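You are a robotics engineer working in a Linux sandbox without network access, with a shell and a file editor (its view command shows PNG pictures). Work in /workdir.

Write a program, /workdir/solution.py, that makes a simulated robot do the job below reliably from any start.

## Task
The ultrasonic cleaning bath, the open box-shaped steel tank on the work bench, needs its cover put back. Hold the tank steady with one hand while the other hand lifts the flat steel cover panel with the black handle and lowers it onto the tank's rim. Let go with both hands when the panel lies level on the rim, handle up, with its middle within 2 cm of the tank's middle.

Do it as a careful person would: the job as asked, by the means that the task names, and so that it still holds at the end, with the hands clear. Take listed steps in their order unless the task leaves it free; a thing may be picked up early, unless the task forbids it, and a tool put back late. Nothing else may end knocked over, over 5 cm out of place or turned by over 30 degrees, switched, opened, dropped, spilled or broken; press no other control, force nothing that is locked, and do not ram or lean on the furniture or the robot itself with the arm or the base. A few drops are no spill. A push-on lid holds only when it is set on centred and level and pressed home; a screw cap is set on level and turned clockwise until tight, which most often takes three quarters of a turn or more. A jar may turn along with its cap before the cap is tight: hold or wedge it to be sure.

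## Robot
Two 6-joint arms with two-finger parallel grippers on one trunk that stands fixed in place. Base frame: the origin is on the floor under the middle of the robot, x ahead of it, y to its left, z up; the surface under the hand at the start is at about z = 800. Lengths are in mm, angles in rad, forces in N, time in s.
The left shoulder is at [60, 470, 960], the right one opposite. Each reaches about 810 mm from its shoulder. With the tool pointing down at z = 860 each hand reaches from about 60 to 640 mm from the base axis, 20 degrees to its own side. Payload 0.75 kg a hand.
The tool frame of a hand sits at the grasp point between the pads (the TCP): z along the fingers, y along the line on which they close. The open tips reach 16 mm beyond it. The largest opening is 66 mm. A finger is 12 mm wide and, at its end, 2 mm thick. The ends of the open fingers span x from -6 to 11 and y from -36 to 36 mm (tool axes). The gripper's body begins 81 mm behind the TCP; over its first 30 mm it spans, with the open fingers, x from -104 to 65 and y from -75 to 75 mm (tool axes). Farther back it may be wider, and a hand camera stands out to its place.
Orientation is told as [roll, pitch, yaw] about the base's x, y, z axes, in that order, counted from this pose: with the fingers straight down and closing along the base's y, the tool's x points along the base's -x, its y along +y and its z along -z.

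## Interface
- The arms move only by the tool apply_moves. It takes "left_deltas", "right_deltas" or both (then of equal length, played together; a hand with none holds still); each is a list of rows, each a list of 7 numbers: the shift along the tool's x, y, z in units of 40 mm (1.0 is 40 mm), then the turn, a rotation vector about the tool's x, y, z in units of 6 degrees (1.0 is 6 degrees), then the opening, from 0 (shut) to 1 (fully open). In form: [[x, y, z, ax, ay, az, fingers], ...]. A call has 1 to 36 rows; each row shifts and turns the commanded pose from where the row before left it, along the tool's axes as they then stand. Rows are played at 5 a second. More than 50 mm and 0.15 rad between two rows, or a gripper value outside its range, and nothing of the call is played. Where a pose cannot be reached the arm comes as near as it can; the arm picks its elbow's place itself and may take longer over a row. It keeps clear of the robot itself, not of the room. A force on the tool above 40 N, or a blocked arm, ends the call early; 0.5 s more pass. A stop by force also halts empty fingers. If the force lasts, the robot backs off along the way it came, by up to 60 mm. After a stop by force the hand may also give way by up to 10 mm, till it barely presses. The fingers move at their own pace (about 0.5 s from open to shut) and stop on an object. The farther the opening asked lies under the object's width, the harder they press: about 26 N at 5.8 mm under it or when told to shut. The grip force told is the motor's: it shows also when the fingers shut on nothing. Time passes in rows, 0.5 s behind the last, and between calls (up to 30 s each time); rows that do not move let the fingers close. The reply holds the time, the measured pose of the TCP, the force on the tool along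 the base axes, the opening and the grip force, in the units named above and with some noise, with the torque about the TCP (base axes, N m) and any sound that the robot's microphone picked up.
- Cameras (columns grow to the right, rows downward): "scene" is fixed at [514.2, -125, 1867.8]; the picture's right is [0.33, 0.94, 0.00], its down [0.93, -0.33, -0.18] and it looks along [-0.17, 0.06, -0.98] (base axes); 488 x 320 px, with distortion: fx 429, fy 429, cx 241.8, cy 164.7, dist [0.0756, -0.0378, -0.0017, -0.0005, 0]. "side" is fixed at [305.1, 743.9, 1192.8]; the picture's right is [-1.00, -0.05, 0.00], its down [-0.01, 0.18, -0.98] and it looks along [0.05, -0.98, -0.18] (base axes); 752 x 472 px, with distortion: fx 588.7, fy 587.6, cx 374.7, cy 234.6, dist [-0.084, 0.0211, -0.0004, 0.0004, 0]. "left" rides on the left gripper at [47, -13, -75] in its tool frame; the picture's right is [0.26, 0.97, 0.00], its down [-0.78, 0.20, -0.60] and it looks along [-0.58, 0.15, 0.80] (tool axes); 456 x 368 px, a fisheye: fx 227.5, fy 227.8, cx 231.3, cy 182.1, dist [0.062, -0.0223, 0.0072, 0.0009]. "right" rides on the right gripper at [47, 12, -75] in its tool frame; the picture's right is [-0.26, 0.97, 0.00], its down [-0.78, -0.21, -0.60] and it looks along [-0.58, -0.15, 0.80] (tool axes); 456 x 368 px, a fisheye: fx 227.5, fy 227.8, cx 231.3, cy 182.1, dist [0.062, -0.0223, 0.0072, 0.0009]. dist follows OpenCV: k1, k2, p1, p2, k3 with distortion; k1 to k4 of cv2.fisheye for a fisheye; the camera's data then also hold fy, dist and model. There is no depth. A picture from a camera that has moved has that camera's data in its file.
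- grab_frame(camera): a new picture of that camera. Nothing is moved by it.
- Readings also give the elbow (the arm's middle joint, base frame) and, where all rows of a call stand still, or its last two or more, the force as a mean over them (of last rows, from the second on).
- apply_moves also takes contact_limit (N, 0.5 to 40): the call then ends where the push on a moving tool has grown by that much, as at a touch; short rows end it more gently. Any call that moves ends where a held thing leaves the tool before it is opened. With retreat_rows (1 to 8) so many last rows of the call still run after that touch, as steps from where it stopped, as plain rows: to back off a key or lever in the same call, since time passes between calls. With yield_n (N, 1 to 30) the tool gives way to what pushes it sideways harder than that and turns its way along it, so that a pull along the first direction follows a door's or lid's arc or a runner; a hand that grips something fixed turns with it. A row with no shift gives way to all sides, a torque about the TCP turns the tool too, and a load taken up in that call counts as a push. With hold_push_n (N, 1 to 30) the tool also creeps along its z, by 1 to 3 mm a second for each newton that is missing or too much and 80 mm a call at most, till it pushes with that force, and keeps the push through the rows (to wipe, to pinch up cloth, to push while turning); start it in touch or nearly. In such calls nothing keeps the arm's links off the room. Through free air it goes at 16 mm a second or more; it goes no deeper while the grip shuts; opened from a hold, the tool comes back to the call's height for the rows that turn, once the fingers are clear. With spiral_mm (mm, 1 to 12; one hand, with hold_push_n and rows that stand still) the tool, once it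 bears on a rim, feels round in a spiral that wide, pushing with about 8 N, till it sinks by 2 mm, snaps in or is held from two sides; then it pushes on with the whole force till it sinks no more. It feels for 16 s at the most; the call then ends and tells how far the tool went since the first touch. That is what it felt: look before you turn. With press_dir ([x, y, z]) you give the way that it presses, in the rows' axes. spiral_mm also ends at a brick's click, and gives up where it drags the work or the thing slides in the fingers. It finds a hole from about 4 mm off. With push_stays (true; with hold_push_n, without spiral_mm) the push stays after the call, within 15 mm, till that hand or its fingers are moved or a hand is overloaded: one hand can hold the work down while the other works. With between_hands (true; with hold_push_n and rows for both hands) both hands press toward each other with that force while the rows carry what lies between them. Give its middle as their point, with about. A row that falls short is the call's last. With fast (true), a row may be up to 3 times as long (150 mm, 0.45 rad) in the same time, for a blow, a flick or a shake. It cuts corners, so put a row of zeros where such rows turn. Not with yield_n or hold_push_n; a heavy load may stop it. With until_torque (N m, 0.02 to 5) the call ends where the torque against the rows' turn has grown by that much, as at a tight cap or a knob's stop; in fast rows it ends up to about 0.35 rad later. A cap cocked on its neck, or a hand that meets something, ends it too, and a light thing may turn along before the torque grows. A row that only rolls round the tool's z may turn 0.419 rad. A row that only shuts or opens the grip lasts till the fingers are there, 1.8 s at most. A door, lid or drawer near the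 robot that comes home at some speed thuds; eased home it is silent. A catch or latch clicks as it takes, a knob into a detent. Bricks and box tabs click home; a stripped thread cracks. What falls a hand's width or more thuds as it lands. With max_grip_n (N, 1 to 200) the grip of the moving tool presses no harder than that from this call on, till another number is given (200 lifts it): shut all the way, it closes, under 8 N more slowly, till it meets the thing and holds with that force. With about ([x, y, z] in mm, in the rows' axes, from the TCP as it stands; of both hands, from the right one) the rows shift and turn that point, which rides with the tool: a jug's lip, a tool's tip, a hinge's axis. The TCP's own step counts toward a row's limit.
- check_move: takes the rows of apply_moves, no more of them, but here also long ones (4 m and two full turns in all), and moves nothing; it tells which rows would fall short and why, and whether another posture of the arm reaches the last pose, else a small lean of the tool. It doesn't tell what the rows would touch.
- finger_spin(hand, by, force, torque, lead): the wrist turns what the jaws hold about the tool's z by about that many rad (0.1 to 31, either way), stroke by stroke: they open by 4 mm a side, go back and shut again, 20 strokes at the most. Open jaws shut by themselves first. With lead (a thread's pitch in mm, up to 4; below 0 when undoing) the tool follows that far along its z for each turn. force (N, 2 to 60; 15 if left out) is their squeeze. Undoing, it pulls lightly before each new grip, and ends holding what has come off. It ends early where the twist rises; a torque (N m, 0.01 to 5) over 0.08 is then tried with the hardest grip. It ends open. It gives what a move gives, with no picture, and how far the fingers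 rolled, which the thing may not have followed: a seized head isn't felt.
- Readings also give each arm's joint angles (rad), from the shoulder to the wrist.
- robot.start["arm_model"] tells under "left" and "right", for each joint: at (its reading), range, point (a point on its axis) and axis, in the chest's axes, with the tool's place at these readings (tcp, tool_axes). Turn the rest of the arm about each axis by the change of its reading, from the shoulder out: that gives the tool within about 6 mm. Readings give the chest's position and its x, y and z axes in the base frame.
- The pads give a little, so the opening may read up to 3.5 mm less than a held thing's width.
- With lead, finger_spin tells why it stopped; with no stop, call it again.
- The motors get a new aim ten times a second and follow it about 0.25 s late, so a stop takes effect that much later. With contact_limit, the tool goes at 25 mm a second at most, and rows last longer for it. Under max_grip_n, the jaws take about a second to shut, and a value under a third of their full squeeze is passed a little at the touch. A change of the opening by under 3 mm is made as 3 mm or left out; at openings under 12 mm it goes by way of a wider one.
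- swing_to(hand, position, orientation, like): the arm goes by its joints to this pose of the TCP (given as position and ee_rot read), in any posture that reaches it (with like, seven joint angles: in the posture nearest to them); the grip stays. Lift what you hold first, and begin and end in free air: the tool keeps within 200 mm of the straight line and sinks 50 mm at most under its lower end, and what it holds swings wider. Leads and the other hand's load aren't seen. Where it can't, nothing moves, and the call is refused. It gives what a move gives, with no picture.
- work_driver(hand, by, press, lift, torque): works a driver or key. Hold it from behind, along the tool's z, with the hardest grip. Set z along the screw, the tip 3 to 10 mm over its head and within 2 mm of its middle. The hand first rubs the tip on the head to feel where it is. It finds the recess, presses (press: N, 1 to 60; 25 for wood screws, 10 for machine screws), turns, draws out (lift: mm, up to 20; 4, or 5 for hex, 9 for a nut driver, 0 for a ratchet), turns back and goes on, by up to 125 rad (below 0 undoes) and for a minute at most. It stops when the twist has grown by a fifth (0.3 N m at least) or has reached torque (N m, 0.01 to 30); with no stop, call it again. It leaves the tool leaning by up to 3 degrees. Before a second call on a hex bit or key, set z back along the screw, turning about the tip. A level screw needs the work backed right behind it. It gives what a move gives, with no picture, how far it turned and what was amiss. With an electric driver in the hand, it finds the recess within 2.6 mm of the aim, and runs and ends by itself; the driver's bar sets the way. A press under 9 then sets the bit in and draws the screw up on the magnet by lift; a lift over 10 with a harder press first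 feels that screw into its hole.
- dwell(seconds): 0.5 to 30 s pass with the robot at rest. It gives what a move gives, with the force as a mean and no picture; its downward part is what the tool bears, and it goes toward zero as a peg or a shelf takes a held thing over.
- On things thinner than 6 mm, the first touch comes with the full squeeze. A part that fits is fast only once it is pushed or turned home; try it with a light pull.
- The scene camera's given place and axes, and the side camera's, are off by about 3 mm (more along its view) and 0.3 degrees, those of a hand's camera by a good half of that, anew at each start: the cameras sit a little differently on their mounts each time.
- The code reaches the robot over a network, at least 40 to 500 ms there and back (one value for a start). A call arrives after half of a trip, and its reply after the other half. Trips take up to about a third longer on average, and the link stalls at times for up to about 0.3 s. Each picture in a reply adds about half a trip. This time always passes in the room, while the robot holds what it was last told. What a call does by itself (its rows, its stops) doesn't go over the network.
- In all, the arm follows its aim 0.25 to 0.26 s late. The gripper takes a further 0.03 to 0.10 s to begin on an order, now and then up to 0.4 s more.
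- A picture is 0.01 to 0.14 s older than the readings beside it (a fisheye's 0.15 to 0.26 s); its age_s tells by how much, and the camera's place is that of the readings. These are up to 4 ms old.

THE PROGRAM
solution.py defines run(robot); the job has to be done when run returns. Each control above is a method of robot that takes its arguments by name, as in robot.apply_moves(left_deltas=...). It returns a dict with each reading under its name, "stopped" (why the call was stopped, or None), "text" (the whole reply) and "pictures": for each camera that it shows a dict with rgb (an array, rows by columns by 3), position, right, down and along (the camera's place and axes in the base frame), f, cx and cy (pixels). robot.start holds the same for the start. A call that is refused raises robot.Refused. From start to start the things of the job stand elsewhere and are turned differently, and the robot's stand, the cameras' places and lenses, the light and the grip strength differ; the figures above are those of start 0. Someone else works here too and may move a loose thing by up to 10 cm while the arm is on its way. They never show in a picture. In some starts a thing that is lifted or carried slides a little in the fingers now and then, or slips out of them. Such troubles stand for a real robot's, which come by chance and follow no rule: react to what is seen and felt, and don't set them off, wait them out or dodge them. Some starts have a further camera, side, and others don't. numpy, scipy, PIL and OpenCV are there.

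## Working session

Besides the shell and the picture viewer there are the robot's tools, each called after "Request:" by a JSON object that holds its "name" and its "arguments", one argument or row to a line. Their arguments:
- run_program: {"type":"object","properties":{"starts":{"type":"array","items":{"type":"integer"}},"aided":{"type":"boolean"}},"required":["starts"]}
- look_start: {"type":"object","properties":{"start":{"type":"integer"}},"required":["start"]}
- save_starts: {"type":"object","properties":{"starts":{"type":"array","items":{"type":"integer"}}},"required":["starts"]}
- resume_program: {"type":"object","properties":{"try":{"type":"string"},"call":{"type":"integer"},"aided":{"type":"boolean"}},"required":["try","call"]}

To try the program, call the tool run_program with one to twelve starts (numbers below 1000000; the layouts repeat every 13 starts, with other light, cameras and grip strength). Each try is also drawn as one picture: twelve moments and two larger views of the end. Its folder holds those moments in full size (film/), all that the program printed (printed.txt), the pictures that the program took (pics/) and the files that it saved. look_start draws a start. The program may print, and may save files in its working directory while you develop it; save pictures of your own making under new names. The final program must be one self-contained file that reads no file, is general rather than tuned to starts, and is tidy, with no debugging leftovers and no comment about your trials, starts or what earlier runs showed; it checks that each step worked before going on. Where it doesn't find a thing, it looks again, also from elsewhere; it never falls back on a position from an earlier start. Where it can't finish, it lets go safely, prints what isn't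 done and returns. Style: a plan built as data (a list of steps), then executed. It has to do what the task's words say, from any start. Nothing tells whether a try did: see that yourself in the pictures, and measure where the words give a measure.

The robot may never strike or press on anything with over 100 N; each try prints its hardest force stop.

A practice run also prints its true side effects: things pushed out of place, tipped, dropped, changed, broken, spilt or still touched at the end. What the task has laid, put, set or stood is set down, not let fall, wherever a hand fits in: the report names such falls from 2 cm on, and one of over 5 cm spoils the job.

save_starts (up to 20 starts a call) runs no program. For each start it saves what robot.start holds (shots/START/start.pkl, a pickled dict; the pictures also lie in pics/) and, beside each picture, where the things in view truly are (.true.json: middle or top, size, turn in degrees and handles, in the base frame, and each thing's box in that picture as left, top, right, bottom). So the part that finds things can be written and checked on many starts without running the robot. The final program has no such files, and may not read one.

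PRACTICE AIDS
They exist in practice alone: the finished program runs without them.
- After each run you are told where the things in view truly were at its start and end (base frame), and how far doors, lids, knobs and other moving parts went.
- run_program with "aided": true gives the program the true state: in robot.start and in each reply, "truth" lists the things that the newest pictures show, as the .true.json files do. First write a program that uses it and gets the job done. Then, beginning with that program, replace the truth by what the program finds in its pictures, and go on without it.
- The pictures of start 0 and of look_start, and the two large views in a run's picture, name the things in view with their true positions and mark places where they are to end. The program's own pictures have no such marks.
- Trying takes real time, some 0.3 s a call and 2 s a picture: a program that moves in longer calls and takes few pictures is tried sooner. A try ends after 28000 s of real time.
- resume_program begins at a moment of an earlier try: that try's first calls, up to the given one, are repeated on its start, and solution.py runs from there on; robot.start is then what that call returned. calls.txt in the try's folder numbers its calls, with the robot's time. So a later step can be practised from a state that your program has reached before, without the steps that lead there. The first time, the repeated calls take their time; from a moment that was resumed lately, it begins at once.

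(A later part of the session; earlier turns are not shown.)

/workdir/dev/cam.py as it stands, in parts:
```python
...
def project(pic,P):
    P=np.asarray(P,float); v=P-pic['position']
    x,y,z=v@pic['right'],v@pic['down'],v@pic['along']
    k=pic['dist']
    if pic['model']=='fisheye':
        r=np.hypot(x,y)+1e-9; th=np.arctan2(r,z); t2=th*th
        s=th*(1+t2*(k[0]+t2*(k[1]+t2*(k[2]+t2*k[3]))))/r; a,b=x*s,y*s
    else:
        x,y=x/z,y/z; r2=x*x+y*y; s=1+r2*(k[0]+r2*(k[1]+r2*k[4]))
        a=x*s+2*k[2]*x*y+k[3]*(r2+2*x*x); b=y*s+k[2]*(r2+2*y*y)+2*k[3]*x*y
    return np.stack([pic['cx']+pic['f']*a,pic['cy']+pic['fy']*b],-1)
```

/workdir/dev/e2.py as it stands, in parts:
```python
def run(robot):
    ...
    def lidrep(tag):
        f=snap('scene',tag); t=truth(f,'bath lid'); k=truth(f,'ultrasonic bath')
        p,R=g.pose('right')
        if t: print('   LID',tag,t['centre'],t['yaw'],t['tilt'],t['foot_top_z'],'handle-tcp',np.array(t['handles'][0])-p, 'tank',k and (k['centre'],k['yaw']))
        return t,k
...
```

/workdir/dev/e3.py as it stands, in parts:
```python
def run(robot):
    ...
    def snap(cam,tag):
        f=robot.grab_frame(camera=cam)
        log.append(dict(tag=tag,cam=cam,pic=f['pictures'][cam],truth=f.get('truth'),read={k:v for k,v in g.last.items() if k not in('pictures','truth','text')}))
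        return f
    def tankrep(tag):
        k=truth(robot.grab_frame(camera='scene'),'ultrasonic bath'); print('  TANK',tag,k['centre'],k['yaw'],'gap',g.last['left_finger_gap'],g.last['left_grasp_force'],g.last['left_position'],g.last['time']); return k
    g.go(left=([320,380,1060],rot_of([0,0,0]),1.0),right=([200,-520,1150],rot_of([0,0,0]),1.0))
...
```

View /workdir/pics/m.png

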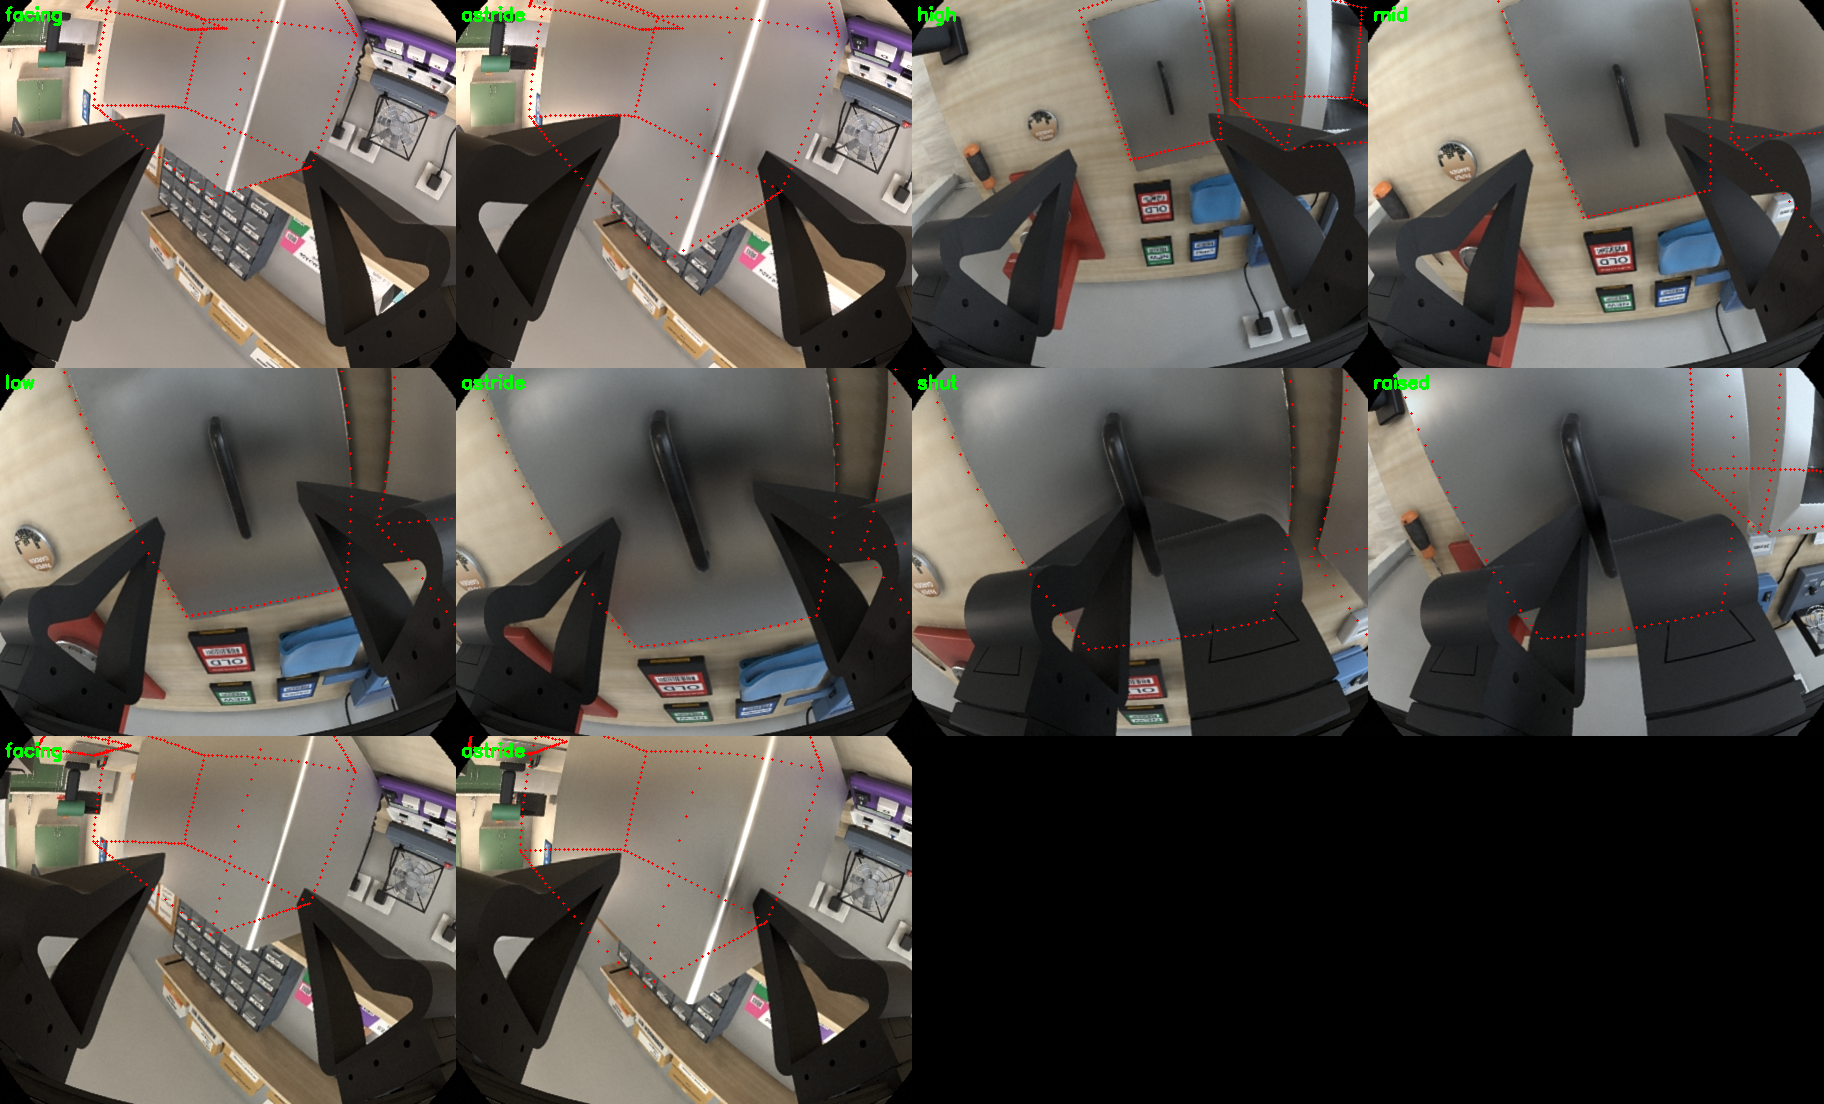

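```bash
cd /workdir; cat > dev/p1_base.py <<'E'
"""Puts the cover back on the ultrasonic bath.

The left hand holds the tank by a vertical corner, below the rim. The right hand
takes the cover by its handle, slanted far enough to reach over the tank, and
lowers it onto the rim. Lengths are in mm and angles in rad, in the base frame.
"""
import itertools
from dataclasses import dataclass

import cv2
import numpy as np
from scipy.spatial.transform import Rotation

DEG = np.pi / 180
UP = np.array([0.0, 0.0, 1.0])

# The work.
BENCH_Z = 800.0
TANK_HALF = np.array([135.0, 88.0])
OPENING_HALF = np.array([107.0, 60.0])
TANK_HEIGHT = 180.0
TANK_FEET = 8.0
RIM_Z = BENCH_Z + TANK_HEIGHT
LID_HALF = np.array([131.0, 84.0])
PLATE = 3.0
BAR_HEIGHT = 26.5
BAR_RADIUS = 4.0
HANDLE_LINE = np.array([[x, 0.0, z] for x, z in (
    (-40, 4), (-36.5, 18), (-33, 24), (-27, BAR_HEIGHT),
    (27, BAR_HEIGHT), (33, 24), (36.5, 18), (40, 4))])

# The robot.
FINGERS_DOWN = np.diag([-1.0, 1.0, -1.0])
FULL_GAP = 66.0
TIP = 16.0
WRIST = 200.0
STAND_FRONT, STAND_TOP = 172.0, 833.0


class Trouble(Exception):
    """A step did not work."""


# ---------------------------------------------------------------- geometry

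@dataclass(frozen=True)
class Pose:
    p: np.ndarray
    R: np.ndarray

    def __matmul__(self, other):
        return Pose(self.p + self.R @ other.p, self.R @ other.R)

    def inverse(self):
        return Pose(-self.R.T @ self.p, self.R.T)

    def apply(self, points):
        return np.asarray(points) @ self.R.T + self.p

    def shifted(self, by):
        return Pose(self.p + by, self.R)

    @property
    def yaw(self):
        return np.arctan2(self.R[1, 0], self.R[0, 0])

    @property
    def tilt(self):
        return np.arccos(np.clip(self.R[2, 2], -1, 1))


def turn(axis, angle):
    return Rotation.from_rotvec(np.asarray(axis, float) * angle).as_matrix()


def rotvec(R):
    return Rotation.from_matrix(R).as_rotvec()


def level_pose(x, y, z, yaw):
    return Pose(np.array([x, y, z], float), turn(UP, yaw))


def unit(v):
    return v / (np.linalg.norm(v, axis=-1, keepdims=True) + 1e-12)


def wrap(angle, period=2 * np.pi):
    return (angle + period / 2) % period - period / 2


def box(xs, ys, zs):
    return np.array(list(itertools.product(xs, ys, zs)), float)


def with_midpoints(corners):
    first, second = np.triu_indices(len(corners))
    return (corners[first] + corners[second]) / 2


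def rod(start, end, radius):
    cube = box(*[(-radius, radius)] * 3)
    return np.vstack([start + cube, end + cube])


def finger_parts(gap):
    """Both fingers as convex solids in the tool frame."""
    inner = gap / 2
    finger = np.vstack([box((-3, 11), (inner, inner + 2), (TIP,)),
                        box((-28, 32), (inner + 4, inner + 27), (-45,)),
                        box((-22, 26), (inner + 5, inner + 28), (-81,))])
    return [finger, finger * [1, -1, 1]]


def palm_parts(hand):
    """Rail, wrist housing, bracket and camera as convex solids in the tool frame."""
    side = 1 if hand == "right" else -1
    return [box((-22, 24), (-75, 75), (-81, -105)),
            box((-33, 25), (-40, 40), (-105, -WRIST - 20)),
            box((-112, -35), (-22, 22), (-102, -142)),
            np.array([[53, 12 * side, -81]]) + 13 * np.vstack([np.eye(3), -np.eye(3)])]


def tank_corners(tank):
    return tank.apply(box(TANK_HALF[:1] * [-1, 1], TANK_HALF[1:] * [-1, 1], (0, TANK_HEIGHT)))


def distance_to_tank(tank, points):
    """Distance of points from the tank's outside; zero within."""
    local = tank.inverse().apply(points) - [0, 0, TANK_HEIGHT / 2]
    beyond = np.abs(local) - [*TANK_HALF, TANK_HEIGHT / 2]
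    return np.linalg.norm(np.maximum(beyond, 0), axis=-1)


def tool_pose(reading, hand):
    angles = Rotation.from_euler("xyz", reading[f"{hand}_ee_rot"])
    return Pose(np.array(reading[f"{hand}_position"], float), angles.as_matrix() @ FINGERS_DOWN)

E
cat > dev/p2_vision.py <<'E'

# ------------------------------------------------------------------ vision

class Outline:
    """Points on a thing's edges, with their directions and the faces that meet there."""

    def __init__(self, edges, spacing, has_handle):
        points, tangents, faces = [], [], []
        for start, end, normals in edges:
            on_edge = spread_along(np.array(start), np.array(end), spacing)
            points += list(on_edge)
            tangents += [unit(np.subtract(end, start))] * len(on_edge)
            faces += [normals] * len(on_edge)
        self.points, self.tangents, self.faces = (np.array(a, float) for a in (points, tangents, faces))
        self.has_handle = has_handle

    def facing(self, eye):
        """The points and directions that show from eye, given in the thing's frame."""
        shows = (np.einsum("nkj,nj->nk", self.faces, unit(eye - self.points)) > 0.03).any(axis=1)
        points, tangents = [self.points[shows]], [self.tangents[shows]]
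        if self.has_handle:
            for flank in handle_flanks(eye, BAR_RADIUS):
                points.append(flank)
                tangents.append(HANDLE_TANGENTS)
        return np.vstack(points), np.vstack(tangents)


def spread_along(start, end, spacing):
    count = max(1, round(np.linalg.norm(end - start) / spacing))
    return start + np.outer((np.arange(count) + 0.5) / count, end - start)


def rectangle_edges(half, z, top, walls):
    corners = [np.array([sx * half[0], sy * half[1], z]) for sx, sy in ((1, 1), (-1, 1), (-1, -1), (1, -1))]
    for start, end in zip(corners, corners[1:] + corners[:1]):
        wall = unit(np.cross(end - start, UP))
        yield start, end, (top if top is not None else wall, wall if walls else top)


def tank_edges():
    yield from rectangle_edges(TANK_HALF, TANK_HEIGHT, UP, walls=True)
    yield from rectangle_edges(OPENING_HALF, TANK_HEIGHT, UP, walls=False)


def tank_side_edges():
    yield from rectangle_edges(TANK_HALF, TANK_FEET, None, walls=True)
    for sx, sy in itertools.product((-1, 1), repeat=2):
        x, y = (TANK_HALF - 1) * [sx, sy]
        yield (x, y, TANK_FEET), (x, y, TANK_HEIGHT), ((sx, 0, 0), (0, sy, 0))


def handle_flanks(eye, distance):
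    across = unit(np.cross(HANDLE_TANGENTS, HANDLE_POINTS - eye))
    return HANDLE_POINTS + distance * across, HANDLE_POINTS - distance * across


HANDLE_PIECES = [spread_along(a, b, 5) for a, b in zip(HANDLE_LINE, HANDLE_LINE[1:])]
HANDLE_POINTS = np.vstack(HANDLE_PIECES)
HANDLE_TANGENTS = np.repeat(unit(np.diff(HANDLE_LINE, axis=0)), [len(p) for p in HANDLE_PIECES], axis=0)
RIM = Outline(tank_edges(), 10, has_handle=False)
TANK = Outline([*tank_edges(), *tank_side_edges()], 7, has_handle=False)
LID = Outline(rectangle_edges(LID_HALF, PLATE, UP, walls=False), 6, has_handle=True)


@dataclass
class Sighting:
    pose: Pose
    match: float    # share of the points in view that lie on an edge in the picture
    points: int     # how many do
    handle: float   # share of the handle's points in view that are dark
    spread: float   # how uncertain the middle's place is


def sample(image, pixels):
    pixels = np.asarray(pixels, np.float32)
    grid = pixels.reshape(len(pixels), -1, 2)
    values = cv2.remap(image, grid, None, cv2.INTER_LINEAR, borderMode=cv2.BORDER_CONSTANT)
    return values.reshape(pixels.shape[:-1] + image.shape[2:])


def edge_field(tones, clear, faint):
    """Edge strength, from 0 to 1, times the cosine and sine of twice the edge's normal."""
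    gx = cv2.Sobel(tones, cv2.CV_32F, 1, 0) / 8
    gy = cv2.Sobel(tones, cv2.CV_32F, 0, 1) / 8
    xx, yy, xy = (gx * gx).sum(2), (gy * gy).sum(2), (gx * gy).sum(2)
    return np.dstack([xx - yy, 2 * xy]) * (clear / (xx + yy + faint ** 2))[..., None]


def doubled(normals):
    x, y = normals[..., 0], normals[..., 1]
    return np.stack([x * x - y * y, 2 * x * y], axis=-1)


class View:
    """One picture, with what the given solids hide masked out."""

    def __init__(self, picture, solids):
        self.picture = picture
        self.eye = np.asarray(picture["position"], float)
        self.axes = np.array([picture[k] for k in ("right", "down", "along")], float)
        logs = np.log(cv2.GaussianBlur(picture["rgb"].astype(np.float32), (0, 0), 0.7) + 12)
        self.light = logs.mean(axis=2)
        self.warmth = logs[..., 0] - logs[..., 2]
        self.greenness = logs[..., 1] - self.light
        self.tones = np.dstack([self.light, 1.2 * self.warmth])
        self.clear = self._unhidden(solids)

    def project(self, points):
        camera = self.picture
        x, y, z = np.moveaxis((points - self.eye) @ self.axes.T, -1, 0)
        k = camera.get("dist", np.zeros(5))
        if camera.get("model") == "fisheye":
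            radius = np.hypot(x, y) + 1e-9
            angle = np.minimum(np.arctan2(radius, z), 1.7)
            square = angle * angle
            scale = angle * (1 + square * (k[0] + square * (k[1] + square * (k[2] + square * k[3])))) / radius
            u, v = x * scale, y * scale
        else:
            x, y = x / np.maximum(z, 1), y / np.maximum(z, 1)
            square = np.minimum(x * x + y * y, 1.2)
            scale = 1 + square * (k[0] + square * (k[1] + square * k[4]))
            u = x * scale + 2 * k[2] * x * y + k[3] * (square + 2 * x * x)
            v = y * scale + 2 * k[3] * x * y + k[2] * (square + 2 * y * y)
        return np.stack([camera["cx"] + camera["f"] * u, camera["cy"] + camera.get("fy", camera["f"]) * v], axis=-1)

    def _unhidden(self, solids):
        hidden = np.zeros(self.light.shape, np.uint8)
        for solid in solids:
            points = with_midpoints(with_midpoints(solid)[::3] if len(solid) < 0 else solid)
            points = points[unit(points - self.eye) @ self.axes[2] > 0.15]
            if len(points) >= 3:
                pixels = np.clip(self.project(points), -3000, 3000).astype(np.int32)
                cv2.fillConvexPoly(hidden, cv2.convexHull(pixels), 1)
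        if self.picture.get("model") == "fisheye":
            rows, columns = np.indices(hidden.shape)
            hidden[np.hypot(columns - self.picture["cx"], rows - self.picture["cy"]) > 1.06 * self.picture["f"]] = 1
        hidden[[0, -1], :] = hidden[:, [0, -1]] = 1
        return 1 - cv2.dilate(hidden, np.ones((7, 7), np.uint8)).astype(np.float32)

    def search(self, outline, z, region, count=4):
        """Likely level poses of a thing that stands at height z within region (x0, x1, y0, y1)."""
        cell, reach = 3.0, 54
        xs = np.arange(region[0] - reach * cell, region[1] + reach * cell, cell)
        ys = np.arange(region[2] - reach * cell, region[3] + reach * cell, cell)

        def from_above(image, height):
            return sample(image, self.project(np.dstack([*np.meshgrid(xs, ys), np.full((len(ys), len(xs)), height)])))

        def response(image, points, weights):
            kernel = np.zeros((2 * reach + 1,) * 2, np.float32)
            columns, rows = np.round(points[:, :2] / cell).astype(int).T + reach
            np.add.at(kernel, (rows, columns), weights / len(points))
            return cv2.filter2D(image, -1, kernel, borderType=cv2.BORDER_CONSTANT)

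        top = z + outline.points[0, 2]
        field = edge_field(from_above(self.tones, top), (from_above(self.clear, top) > 0.99).astype(np.float32), 0.04)
        field = cv2.GaussianBlur(field, (0, 0), 1.0)
        if outline.has_handle:
            dark = cv2.morphologyEx(from_above(self.light, z + BAR_HEIGHT), cv2.MORPH_BLACKHAT, np.ones((7, 7)))
            dark = np.minimum(dark / 0.6, 1) * from_above(self.clear, z + BAR_HEIGHT)
            dark = cv2.GaussianBlur(dark, (0, 0), 1.0)
        best, best_yaw = np.full(field.shape[:2], -1.0), np.zeros(field.shape[:2])
        for yaw in np.arange(0, 180, 3) * DEG:
            R = turn(UP, yaw)
            normals = doubled(np.cross(outline.tangents, UP) @ R.T)
            score = sum(response(field[..., i], outline.points @ R.T, normals[:, i]) for i in range(2))
            if outline.has_handle:
                score += 0.4 * response(dark, HANDLE_POINTS @ R.T, 1.0)
            best_yaw[score > best] = yaw
            best = np.maximum(best, score)
        best, best_yaw = best[reach:-reach, reach:-reach], best_yaw[reach:-reach, reach:-reach]
        poses = []
        for _ in range(count):
            row, column = np.unravel_index(best.argmax(), best.shape)
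            poses.append(level_pose(xs[column + reach], ys[row + reach], z, best_yaw[row, column]))
            best[max(row - 4, 0):row + 5, max(column - 4, 0):column + 5] = -1
        return poses

    def fit(self, outline, guess, doubt, pivot=None, trials=0):
        """The pose near guess that lays the outline on the picture's edges.

        doubt holds how far the guess may be off: three shifts, and three turns about pivot.
        """
        doubt = np.asarray(doubt, float)
        pivot = guess.p if pivot is None else pivot

        def moved(errors, points):
            errors = np.atleast_2d(errors) * doubt
            turns = Rotation.from_rotvec(errors[:, 3:]).as_matrix()
            return (points - pivot) @ turns.transpose(0, 2, 1) + (pivot + errors[:, :3])[:, None]

        def pose_of(error):
            return Pose(moved(error, guess.p[None])[0, 0], Rotation.from_rotvec((error * doubt)[3:]).as_matrix() @ guess.R)

        def traced(error):
            points, tangents = outline.facing(pose_of(error).inverse().apply(self.eye))
            points, tangents = guess.apply(points), tangents @ guess.R.T
            pixels = self.project(moved(error, points)[0])
            along = unit(self.project(moved(error, points + tangents)[0]) - pixels)
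            return points, pixels, along[:, ::-1] * [1, -1]

        def refined(error):
            for reach in (7, 5, 3, 2, 2):
                points, pixels, normals = traced(error)
                shown = sample(self.clear, pixels) > 0.99
                if shown.sum() < 12:
                    return -1, Sighting(guess, 0.0, 0, 0.0, np.inf)
                points, pixels, normals = points[shown], pixels[shown], normals[shown]
                offsets, strength = self._nearest_edges(pixels, normals, reach)
                nudged = self.project(moved(error + 0.01 * np.eye(6), points))
                slopes = ((nudged - pixels) * normals).sum(axis=2).T / 0.01
                step = np.zeros(6)
                for _ in range(4):
                    misfit = offsets - slopes @ step
                    weights = 0.3 * strength / (1 + (misfit / (0.3 * reach)) ** 2) ** 2
                    information = slopes.T @ (slopes * weights[:, None]) + np.eye(6)
                    step = np.linalg.solve(information, slopes.T @ (weights * offsets) - error)
                error = error + step
            on_edge = (np.abs(misfit) < 1.2) & (strength > 0.3)
            pose = pose_of(error)
            middle = (moved(error + 0.01 * np.eye(6), guess.p[None])[:, 0] - pose.p) / 0.01
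            spread = np.sqrt(np.trace(middle.T @ np.linalg.inv(information) @ middle))
            handle = self._dark_share(pose) if outline.has_handle else 0.0
            merit = (strength * on_edge).sum() + 30 * handle - 0.5 * error @ error
            return merit, Sighting(pose, on_edge.mean(), int(on_edge.sum()), handle, spread)

        starts = [np.zeros(6)]
        if trials:
            points, _, normals = traced(starts[0])
            points, normals = points[::2], normals[::2]
            field = cv2.GaussianBlur(edge_field(self.tones, self.clear, 0.03), (0, 0), 3.0)
            random = np.random.default_rng(0)
            errors = random.normal(size=(trials, 6))
            for scatter in (0.3, 0.12, 0.0):
                pixels = self.project(moved(errors, points))
                scores = (sample(field, pixels) * doubled(normals)).sum(axis=(1, 2)) - 0.05 * (errors ** 2).sum(axis=1)
                leaders = errors[distinct_best(pixels, scores, 12)]
                around = leaders[:, None] + scatter * random.normal(size=(len(leaders), trials // 24, 6))
                errors = np.vstack([leaders, around.reshape(-1, 6)])
            starts += list(leaders[:8])
        return max((refined(start) for start in starts), key=lambda result: result[0])[1]

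    def _nearest_edges(self, pixels, normals, reach):
        """For each point, the offset along its normal to the most fitting edge, and that edge's strength."""
        offsets = np.arange(-reach - 1.5, reach + 2, 0.5)
        across = pixels[:, None] + offsets[:, None] * normals[:, None]
        along = normals[:, None, ::-1] * [1, -1]
        profile = sum(sample(self.tones, across + shift * along) for shift in (-1.5, 0, 1.5)) / 3
        slope = np.linalg.norm(profile[:, 4:] - profile[:, :-4], axis=2) / 2
        left, middle, right = slope[:, :-2], slope[:, 1:-1], slope[:, 2:]
        offsets = offsets[3:-3]
        strength = middle ** 2 / (middle ** 2 + 0.025 ** 2) * (middle >= left) * (middle >= right)
        strength *= sample(self.clear, across[:, 3:-3])
        choice = (strength * middle ** 0.3 * np.exp(-0.5 * (offsets / reach) ** 2)).argmax(axis=1)
        pick = np.arange(len(pixels)), choice
        bend = left[pick] - 2 * middle[pick] + right[pick]
        fine = 0.25 * (left[pick] - right[pick]) / np.minimum(bend, -1e-6)
        return offsets[choice] + np.clip(fine, -0.25, 0.25), strength[pick]

    def _dark_share(self, lid):
        flanks = handle_flanks(lid.inverse().apply(self.eye), 2.2 * BAR_RADIUS)
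        pixels = self.project(lid.apply(np.stack([HANDLE_POINTS, *flanks])))
        shown = sample(self.clear, pixels).min(axis=0) > 0.99
        if shown.sum() < 3:
            return 0.0
        middle, left, right = sample(self.light, pixels)
        return float(((left + right) / 2 - middle > 0.25)[shown].mean())

E
cat > dev/vis.py <<'E'
import sys,pickle,json,glob,time
exec(open('/workdir/dev/p1_base.py').read()); exec(open('/workdir/dev/p2_vision.py').read())
np.set_printoptions(precision=1,suppress=True,linewidth=170)
def solids(read,cam):
    out=[]
    for h in('left','right'):
        t=tool_pose(read,h); parts=finger_parts(read[h+'_finger_gap'])+palm_parts(h)[:(1 if h==cam else 4)]
        out+=[t.apply(p) for p in parts]
        if h!=cam:
            e=np.array(read[h+'_elbow']); out+=[rod(t.apply([0,0,-WRIST]),e,32),rod(e,np.array([60,470 if h=='left' else -470,960]),32)]
    return out
def overlay(v,items,tag='',S=1):
    im=v.picture['rgb'].copy(); im[v.clear<.5]=(im[v.clear<.5]*0.6+[0,0,70]).astype(np.uint8)
    im=cv2.resize(im,None,fx=S,fy=S,interpolation=cv2.INTER_CUBIC)
    for o,pose,col in items:
        P,_=o.facing(pose.inverse().apply(v.eye))
        for u in v.project(pose.apply(P)): cv2.circle(im,(int(round((u[0]+.5)*S-.5)),int(round((u[1]+.5)*S-.5))),1,col,-1)
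    cv2.putText(im,tag,(5,18),0,0.5,(0,255,0),2); return im
def sheet(ims,name,n=4):
    H=max(i.shape[0] for i in ims);W=max(i.shape[1] for i in ims)
    ims=[np.pad(i,((0,H-i.shape[0]),(0,W-i.shape[1]),(0,0))) for i in ims]
    while len(ims)%n: ims.append(ims[0]*0)
    cv2.imwrite(name,np.vstack([np.hstack(ims[i:i+n]) for i in range(0,len(ims),n)])[...,::-1])
def true_pose(things,name):
    for t in things:
        if t['name']==name: return level_pose(*t['centre'][:2],t['centre'][2]-t['size'][2]/2,t['yaw']*DEG)
def load(s):
    d=pickle.load(open(f'/workdir/shots/{s}/start.pkl','rb')); th=[]
    for f in glob.glob(f'/workdir/shots/{s}/pics/*.true.json'): th+=json.load(open(f))['things']
    return d,true_pose(th,'ultrasonic bath'),true_pose(th,'bath lid')
def rep(s,t): return f'd={s.pose.p-t.p} dyaw={wrap(s.pose.yaw-t.yaw,np.pi)/DEG:.1f} tilt={s.pose.tilt/DEG:.1f} m={s.match:.2f} n={s.points} h={s.handle:.2f} sp={s.spread:.1f}'
E
cat > dev/t1.py <<'E'
exec(open('/workdir/dev/vis.py').read())
ims=[]
for s in map(int,sys.argv[1:]):
    d,tank,lid=load(s); t0=time.time()
    so=solids(d,'scene'); v=View(d['pictures']['scene'],so)
    D=[6,6,3,.005,.005,.05]
    c=sorted([v.fit(RIM,g,D) for g in v.search(RIM,800,(250,650,-250,400))],key=lambda a:-a.points)
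    v2=View(d['pictures']['scene'],so+[tank_corners(c[0].pose)])
    l=sorted([v2.fit(LID,g,D) for g in v2.search(LID,800,(230,700,-550,300))],key=lambda a:-a.points-30*a.handle)
    print(s,'T',rep(c[0],tank),'| L',rep(l[0],lid),f'{time.time()-t0:.1f}s', [(a.points,round(a.match,2),round(a.handle,1)) for a in l[1:] if np.linalg.norm(a.pose.p-l[0].pose.p)>10][:1])
    ims.append(overlay(v,[(RIM,c[0].pose,(255,0,0)),(LID,l[0].pose,(255,0,255))],str(s)))
sheet(ims,'/workdir/pics/m.png')
E
python3 dev/t1.py $(seq 0 19)
```

```text
0 T d=[ 0.2 -1.1  1.9] dyaw=0.2 tilt=0.0 m=0.99 n=155 h=0.00 sp=2.7 | L d=[ 0.4 -3.5 -0.5] dyaw=-0.1 tilt=0.0 m=0.99 n=155 h=1.00 sp=3.1 1.4s [(103, np.float64(0.66), 0.7)]
1 T d=[-8.6 -1.6  0.2] dyaw=0.1 tilt=0.0 m=0.97 n=143 h=0.00 sp=2.8 | L d=[-10.5  -2.8   0.2] dyaw=-0.2 tilt=0.0 m=1.00 n=186 h=1.00 sp=2.6 1.5s [(122, np.float64(0.66), 0.5)]
2 T d=[ 5.  -0.7 -0.4] dyaw=-0.1 tilt=0.0 m=0.97 n=141 h=0.00 sp=3.0 | L d=[ 6.7 -0.9 -1.1] dyaw=-0.7 tilt=0.0 m=1.00 n=184 h=1.00 sp=2.7 1.6s [(115, np.float64(0.65), 0.6)]
3 T d=[-0.3  4.3 -0.1] dyaw=-0.2 tilt=0.0 m=0.99 n=113 h=0.00 sp=2.8 | L d=[-1.5  5.5 -0.5] dyaw=-0.9 tilt=0.0 m=0.97 n=119 h=1.00 sp=2.9 1.5s [(78, np.float64(0.57), 0.7)]
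4 T d=[-2.8  6.1 -0.5] dyaw=-0.2 tilt=0.0 m=1.00 n=126 h=0.00 sp=3.2 | L d=[-2.   7.4 -1.4] dyaw=-0.2 tilt=0.0 m=1.00 n=186 h=1.00 sp=2.7 1.4s [(127, np.float64(0.68), 0.6)]
5 T d=[188.1 -13.1  -0. ] dyaw=87.1 tilt=0.0 m=0.63 n=96 h=0.00 sp=3.8 | L d=[-6.1 -1.6 -0.7] dyaw=-0.1 tilt=0.0 m=0.90 n=86 h=1.00 sp=3.7 1.5s [(116, np.float64(0.62), 0.0)]
6 T d=[-3.9  7.6 -0.2] dyaw=0.3 tilt=0.0 m=0.97 n=129 h=0.00 sp=3.3 | L d=[-2.3 11.8 -0.8] dyaw=-0.5 tilt=0.0 m=1.00 n=149 h=0.95 sp=3.3 1.5s [(100, np.float64(0.57), 0.6)]
7 T d=[-7.3  0.   0.5] dyaw=-0.0 tilt=0.0 m=1.00 n=156 h=0.00 sp=3.2 | L d=[-9.3 -0.5 -0.1] dyaw=-0.9 tilt=0.0 m=1.00 n=186 h=1.00 sp=3.1 1.4s [(117, np.float64(0.63), 0.7)]
8 T d=[7.7 5.6 0.1] dyaw=0.5 tilt=0.0 m=0.99 n=138 h=0.00 sp=2.6 | L d=[11.6  3.5 -0.5] dyaw=1.2 tilt=0.0 m=0.94 n=92 h=1.00 sp=3.1 1.3s [(95, np.float64(0.51), 0.0)]
9 T d=[-6.5 -1.1 -1.6] dyaw=0.1 tilt=0.1 m=1.00 n=156 h=0.00 sp=3.0 | L d=[-8.4 -0.7 -2. ] dyaw=0.1 tilt=0.0 m=1.00 n=186 h=1.00 sp=3.0 1.4s [(134, np.float64(0.72), 0.7)]
10 T d=[ 4.5 -0.5  0.5] dyaw=-0.1 tilt=0.0 m=1.00 n=139 h=0.00 sp=2.7 | L d=[ 5.5 -2.6 -1.1] dyaw=-0.1 tilt=0.0 m=1.00 n=117 h=1.00 sp=3.3 1.4s [(78, np.float64(0.58), 0.4)]
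11 T d=[4.9 7.8 0.2] dyaw=0.1 tilt=0.0 m=0.98 n=128 h=0.00 sp=3.3 | L d=[ 6.   7.8 -0.7] dyaw=-0.3 tilt=0.0 m=1.00 n=186 h=1.00 sp=3.0 1.4s [(115, np.float64(0.62), 0.6)]
12 T d=[-0.9  1.  -0.1] dyaw=-0.2 tilt=0.0 m=0.98 n=146 h=0.00 sp=2.7 | L d=[-2.5  2.2  1.3] dyaw=-0.1 tilt=0.0 m=0.92 n=153 h=1.00 sp=3.1 1.3s [(103, np.float64(0.6), 0.5)]
13 T d=[-1.6 -3.6  0. ] dyaw=0.2 tilt=0.0 m=0.97 n=133 h=0.00 sp=3.3 | L d=[ 0.2 -3.5 -0.7] dyaw=-0.1 tilt=0.0 m=1.00 n=131 h=1.00 sp=3.3 1.3s [(108, np.float64(0.69), 0.4)]
14 T d=[-0.8 -2.4 -1.4] dyaw=0.1 tilt=0.1 m=0.98 n=153 h=0.00 sp=2.6 | L d=[-1.9 -2.2 -1.8] dyaw=-0.3 tilt=0.0 m=0.99 n=185 h=1.00 sp=2.7 1.3s [(121, np.float64(0.65), 0.5)]
15 T d=[ 3.2 -2.1 -1.6] dyaw=-0.3 tilt=0.0 m=1.00 n=139 h=0.00 sp=2.7 | L d=[ 3.6 -2.  -1.1] dyaw=-1.0 tilt=0.0 m=1.00 n=186 h=1.00 sp=2.9 1.3s [(114, np.float64(0.64), 0.4)]
16 T d=[ 5.  -5.7  0.4] dyaw=-0.1 tilt=0.0 m=0.95 n=139 h=0.00 sp=3.2 | L d=[ 4.2 -5.2 -0.1] dyaw=-0.7 tilt=0.0 m=0.99 n=147 h=1.00 sp=3.2 1.2s [(95, np.float64(0.63), 0.7)]
17 T d=[-4.4  0.   0.5] dyaw=0.2 tilt=0.0 m=1.00 n=156 h=0.00 sp=2.8 | L d=[-5.1 -1.3 -0.7] dyaw=0.1 tilt=0.0 m=0.98 n=183 h=1.00 sp=2.8 1.2s [(121, np.float64(0.65), 0.6)]
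18 T d=[ 2.5 -7.6 -1. ] dyaw=-0.5 tilt=0.0 m=0.99 n=129 h=0.00 sp=3.3 | L d=[ 1.6 -4.6 -1.1] dyaw=-1.0 tilt=0.0 m=0.99 n=147 h=1.00 sp=2.8 1.4s [(118, np.float64(0.76), 0.8)]
19 T d=[-3.   2.5  0.1] dyaw=0.0 tilt=0.0 m=1.00 n=152 h=0.00 sp=3.2 | L d=[-2.9  1.4 -1. ] dyaw=-0.5 tilt=0.0 m=0.99 n=185 h=1.00 sp=3.0 1.4s [(108, np.float64(0.58), 0.6)]
```

View /workdir/pics/m.png

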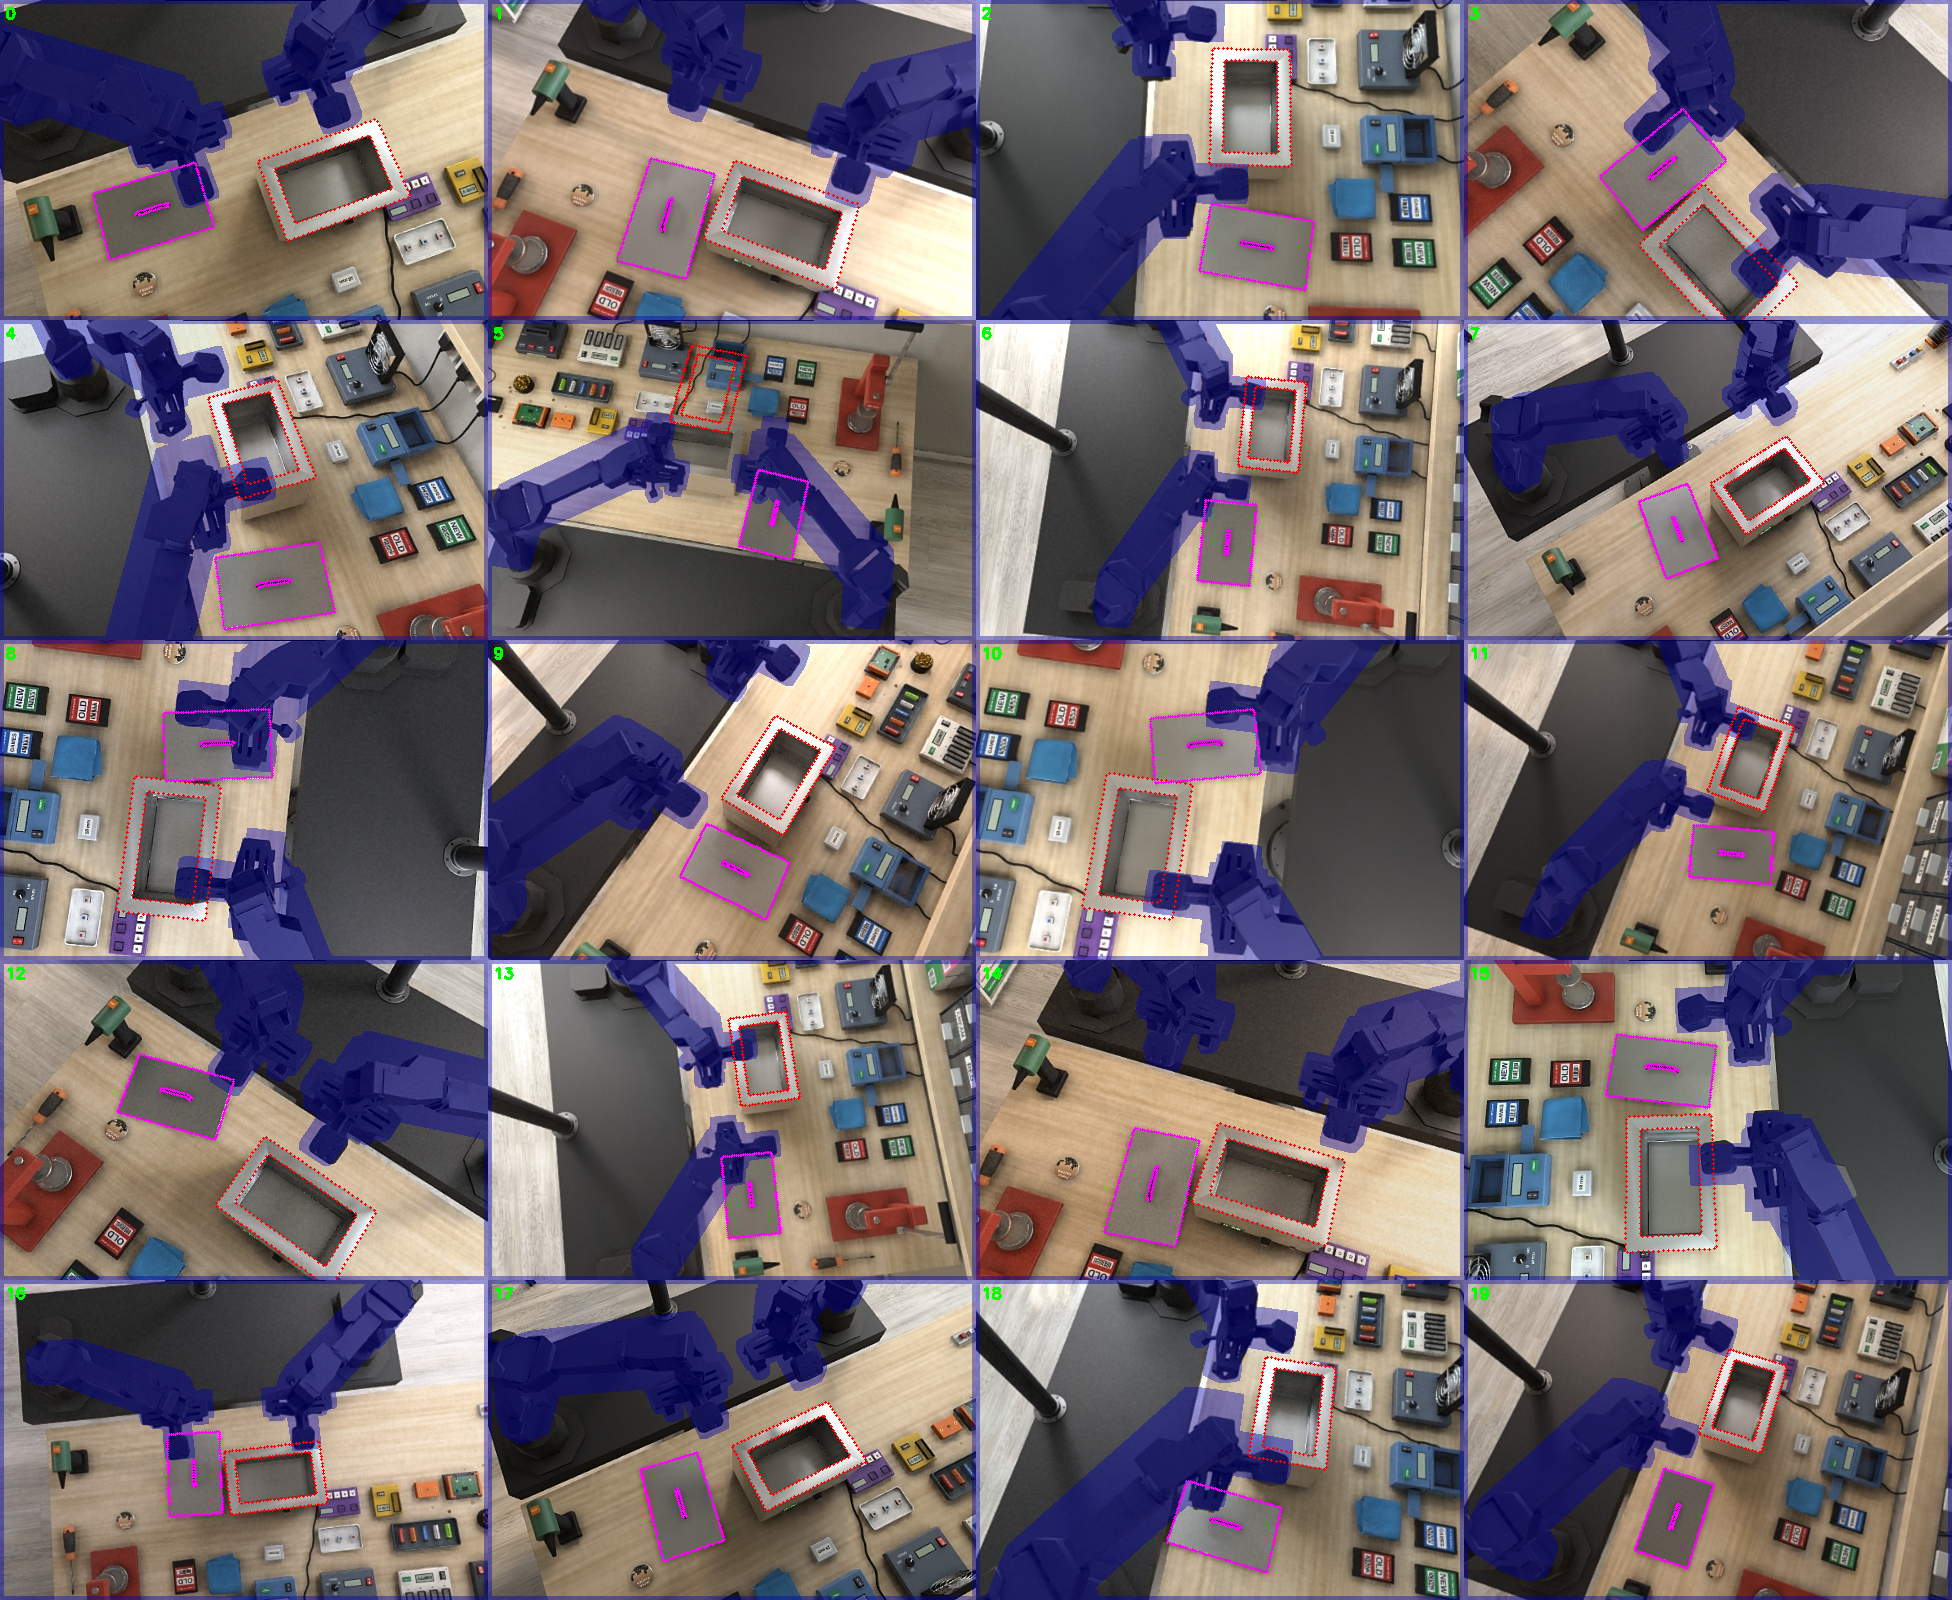

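```bash
cd /workdir; cat > dev/t2.py <<'E'
exec(open('/workdir/dev/vis.py').read())
ims=[]
for r in sys.argv[1:]:
    for L in pickle.load(open(f'runs/{r}/log.pkl','rb')):
        if L['cam'] not in('left','right') or L['tag'] not in('facing','astride','mid','low','shut','raised','high'): continue
        t0=time.time(); v=View(L['pic'],solids(L['read'],L['cam'])); tool=tool_pose(L['read'],L['cam'])
        o,t=(TANK,true_pose(L['truth'],'ultrasonic bath')) if L['cam']=='left' else (LID,true_pose(L['truth'],'bath lid'))
        s=v.fit(o,t,[8,8,7,.05,.05,.05],pivot=tool.p,trials=4000)
        E=t@s.pose.inverse(); tt=E@tool
        print(r,L['cam'],L['tag'],rep(s,t),'| true-read tcp',tt.p-tool.p,rotvec(E.R)/DEG,f'{time.time()-t0:.1f}s')
        ims.append(overlay(v,[(o,s.pose,(255,0,0))],L['tag']))
sheet(ims,'/workdir/pics/m.png')
E
python3 dev/t2.py 003_start1 004_start0
```

```text
Traceback (most recent call last):
  File "/workdir/dev/t2.py", line 8, in <module>
    s=v.fit(o,t,[8,8,7,.05,.05,.05],pivot=tool.p,trials=4000)
  File "<string>", line 237, in fit
NameError: name 'distinct_best' is not defined
```

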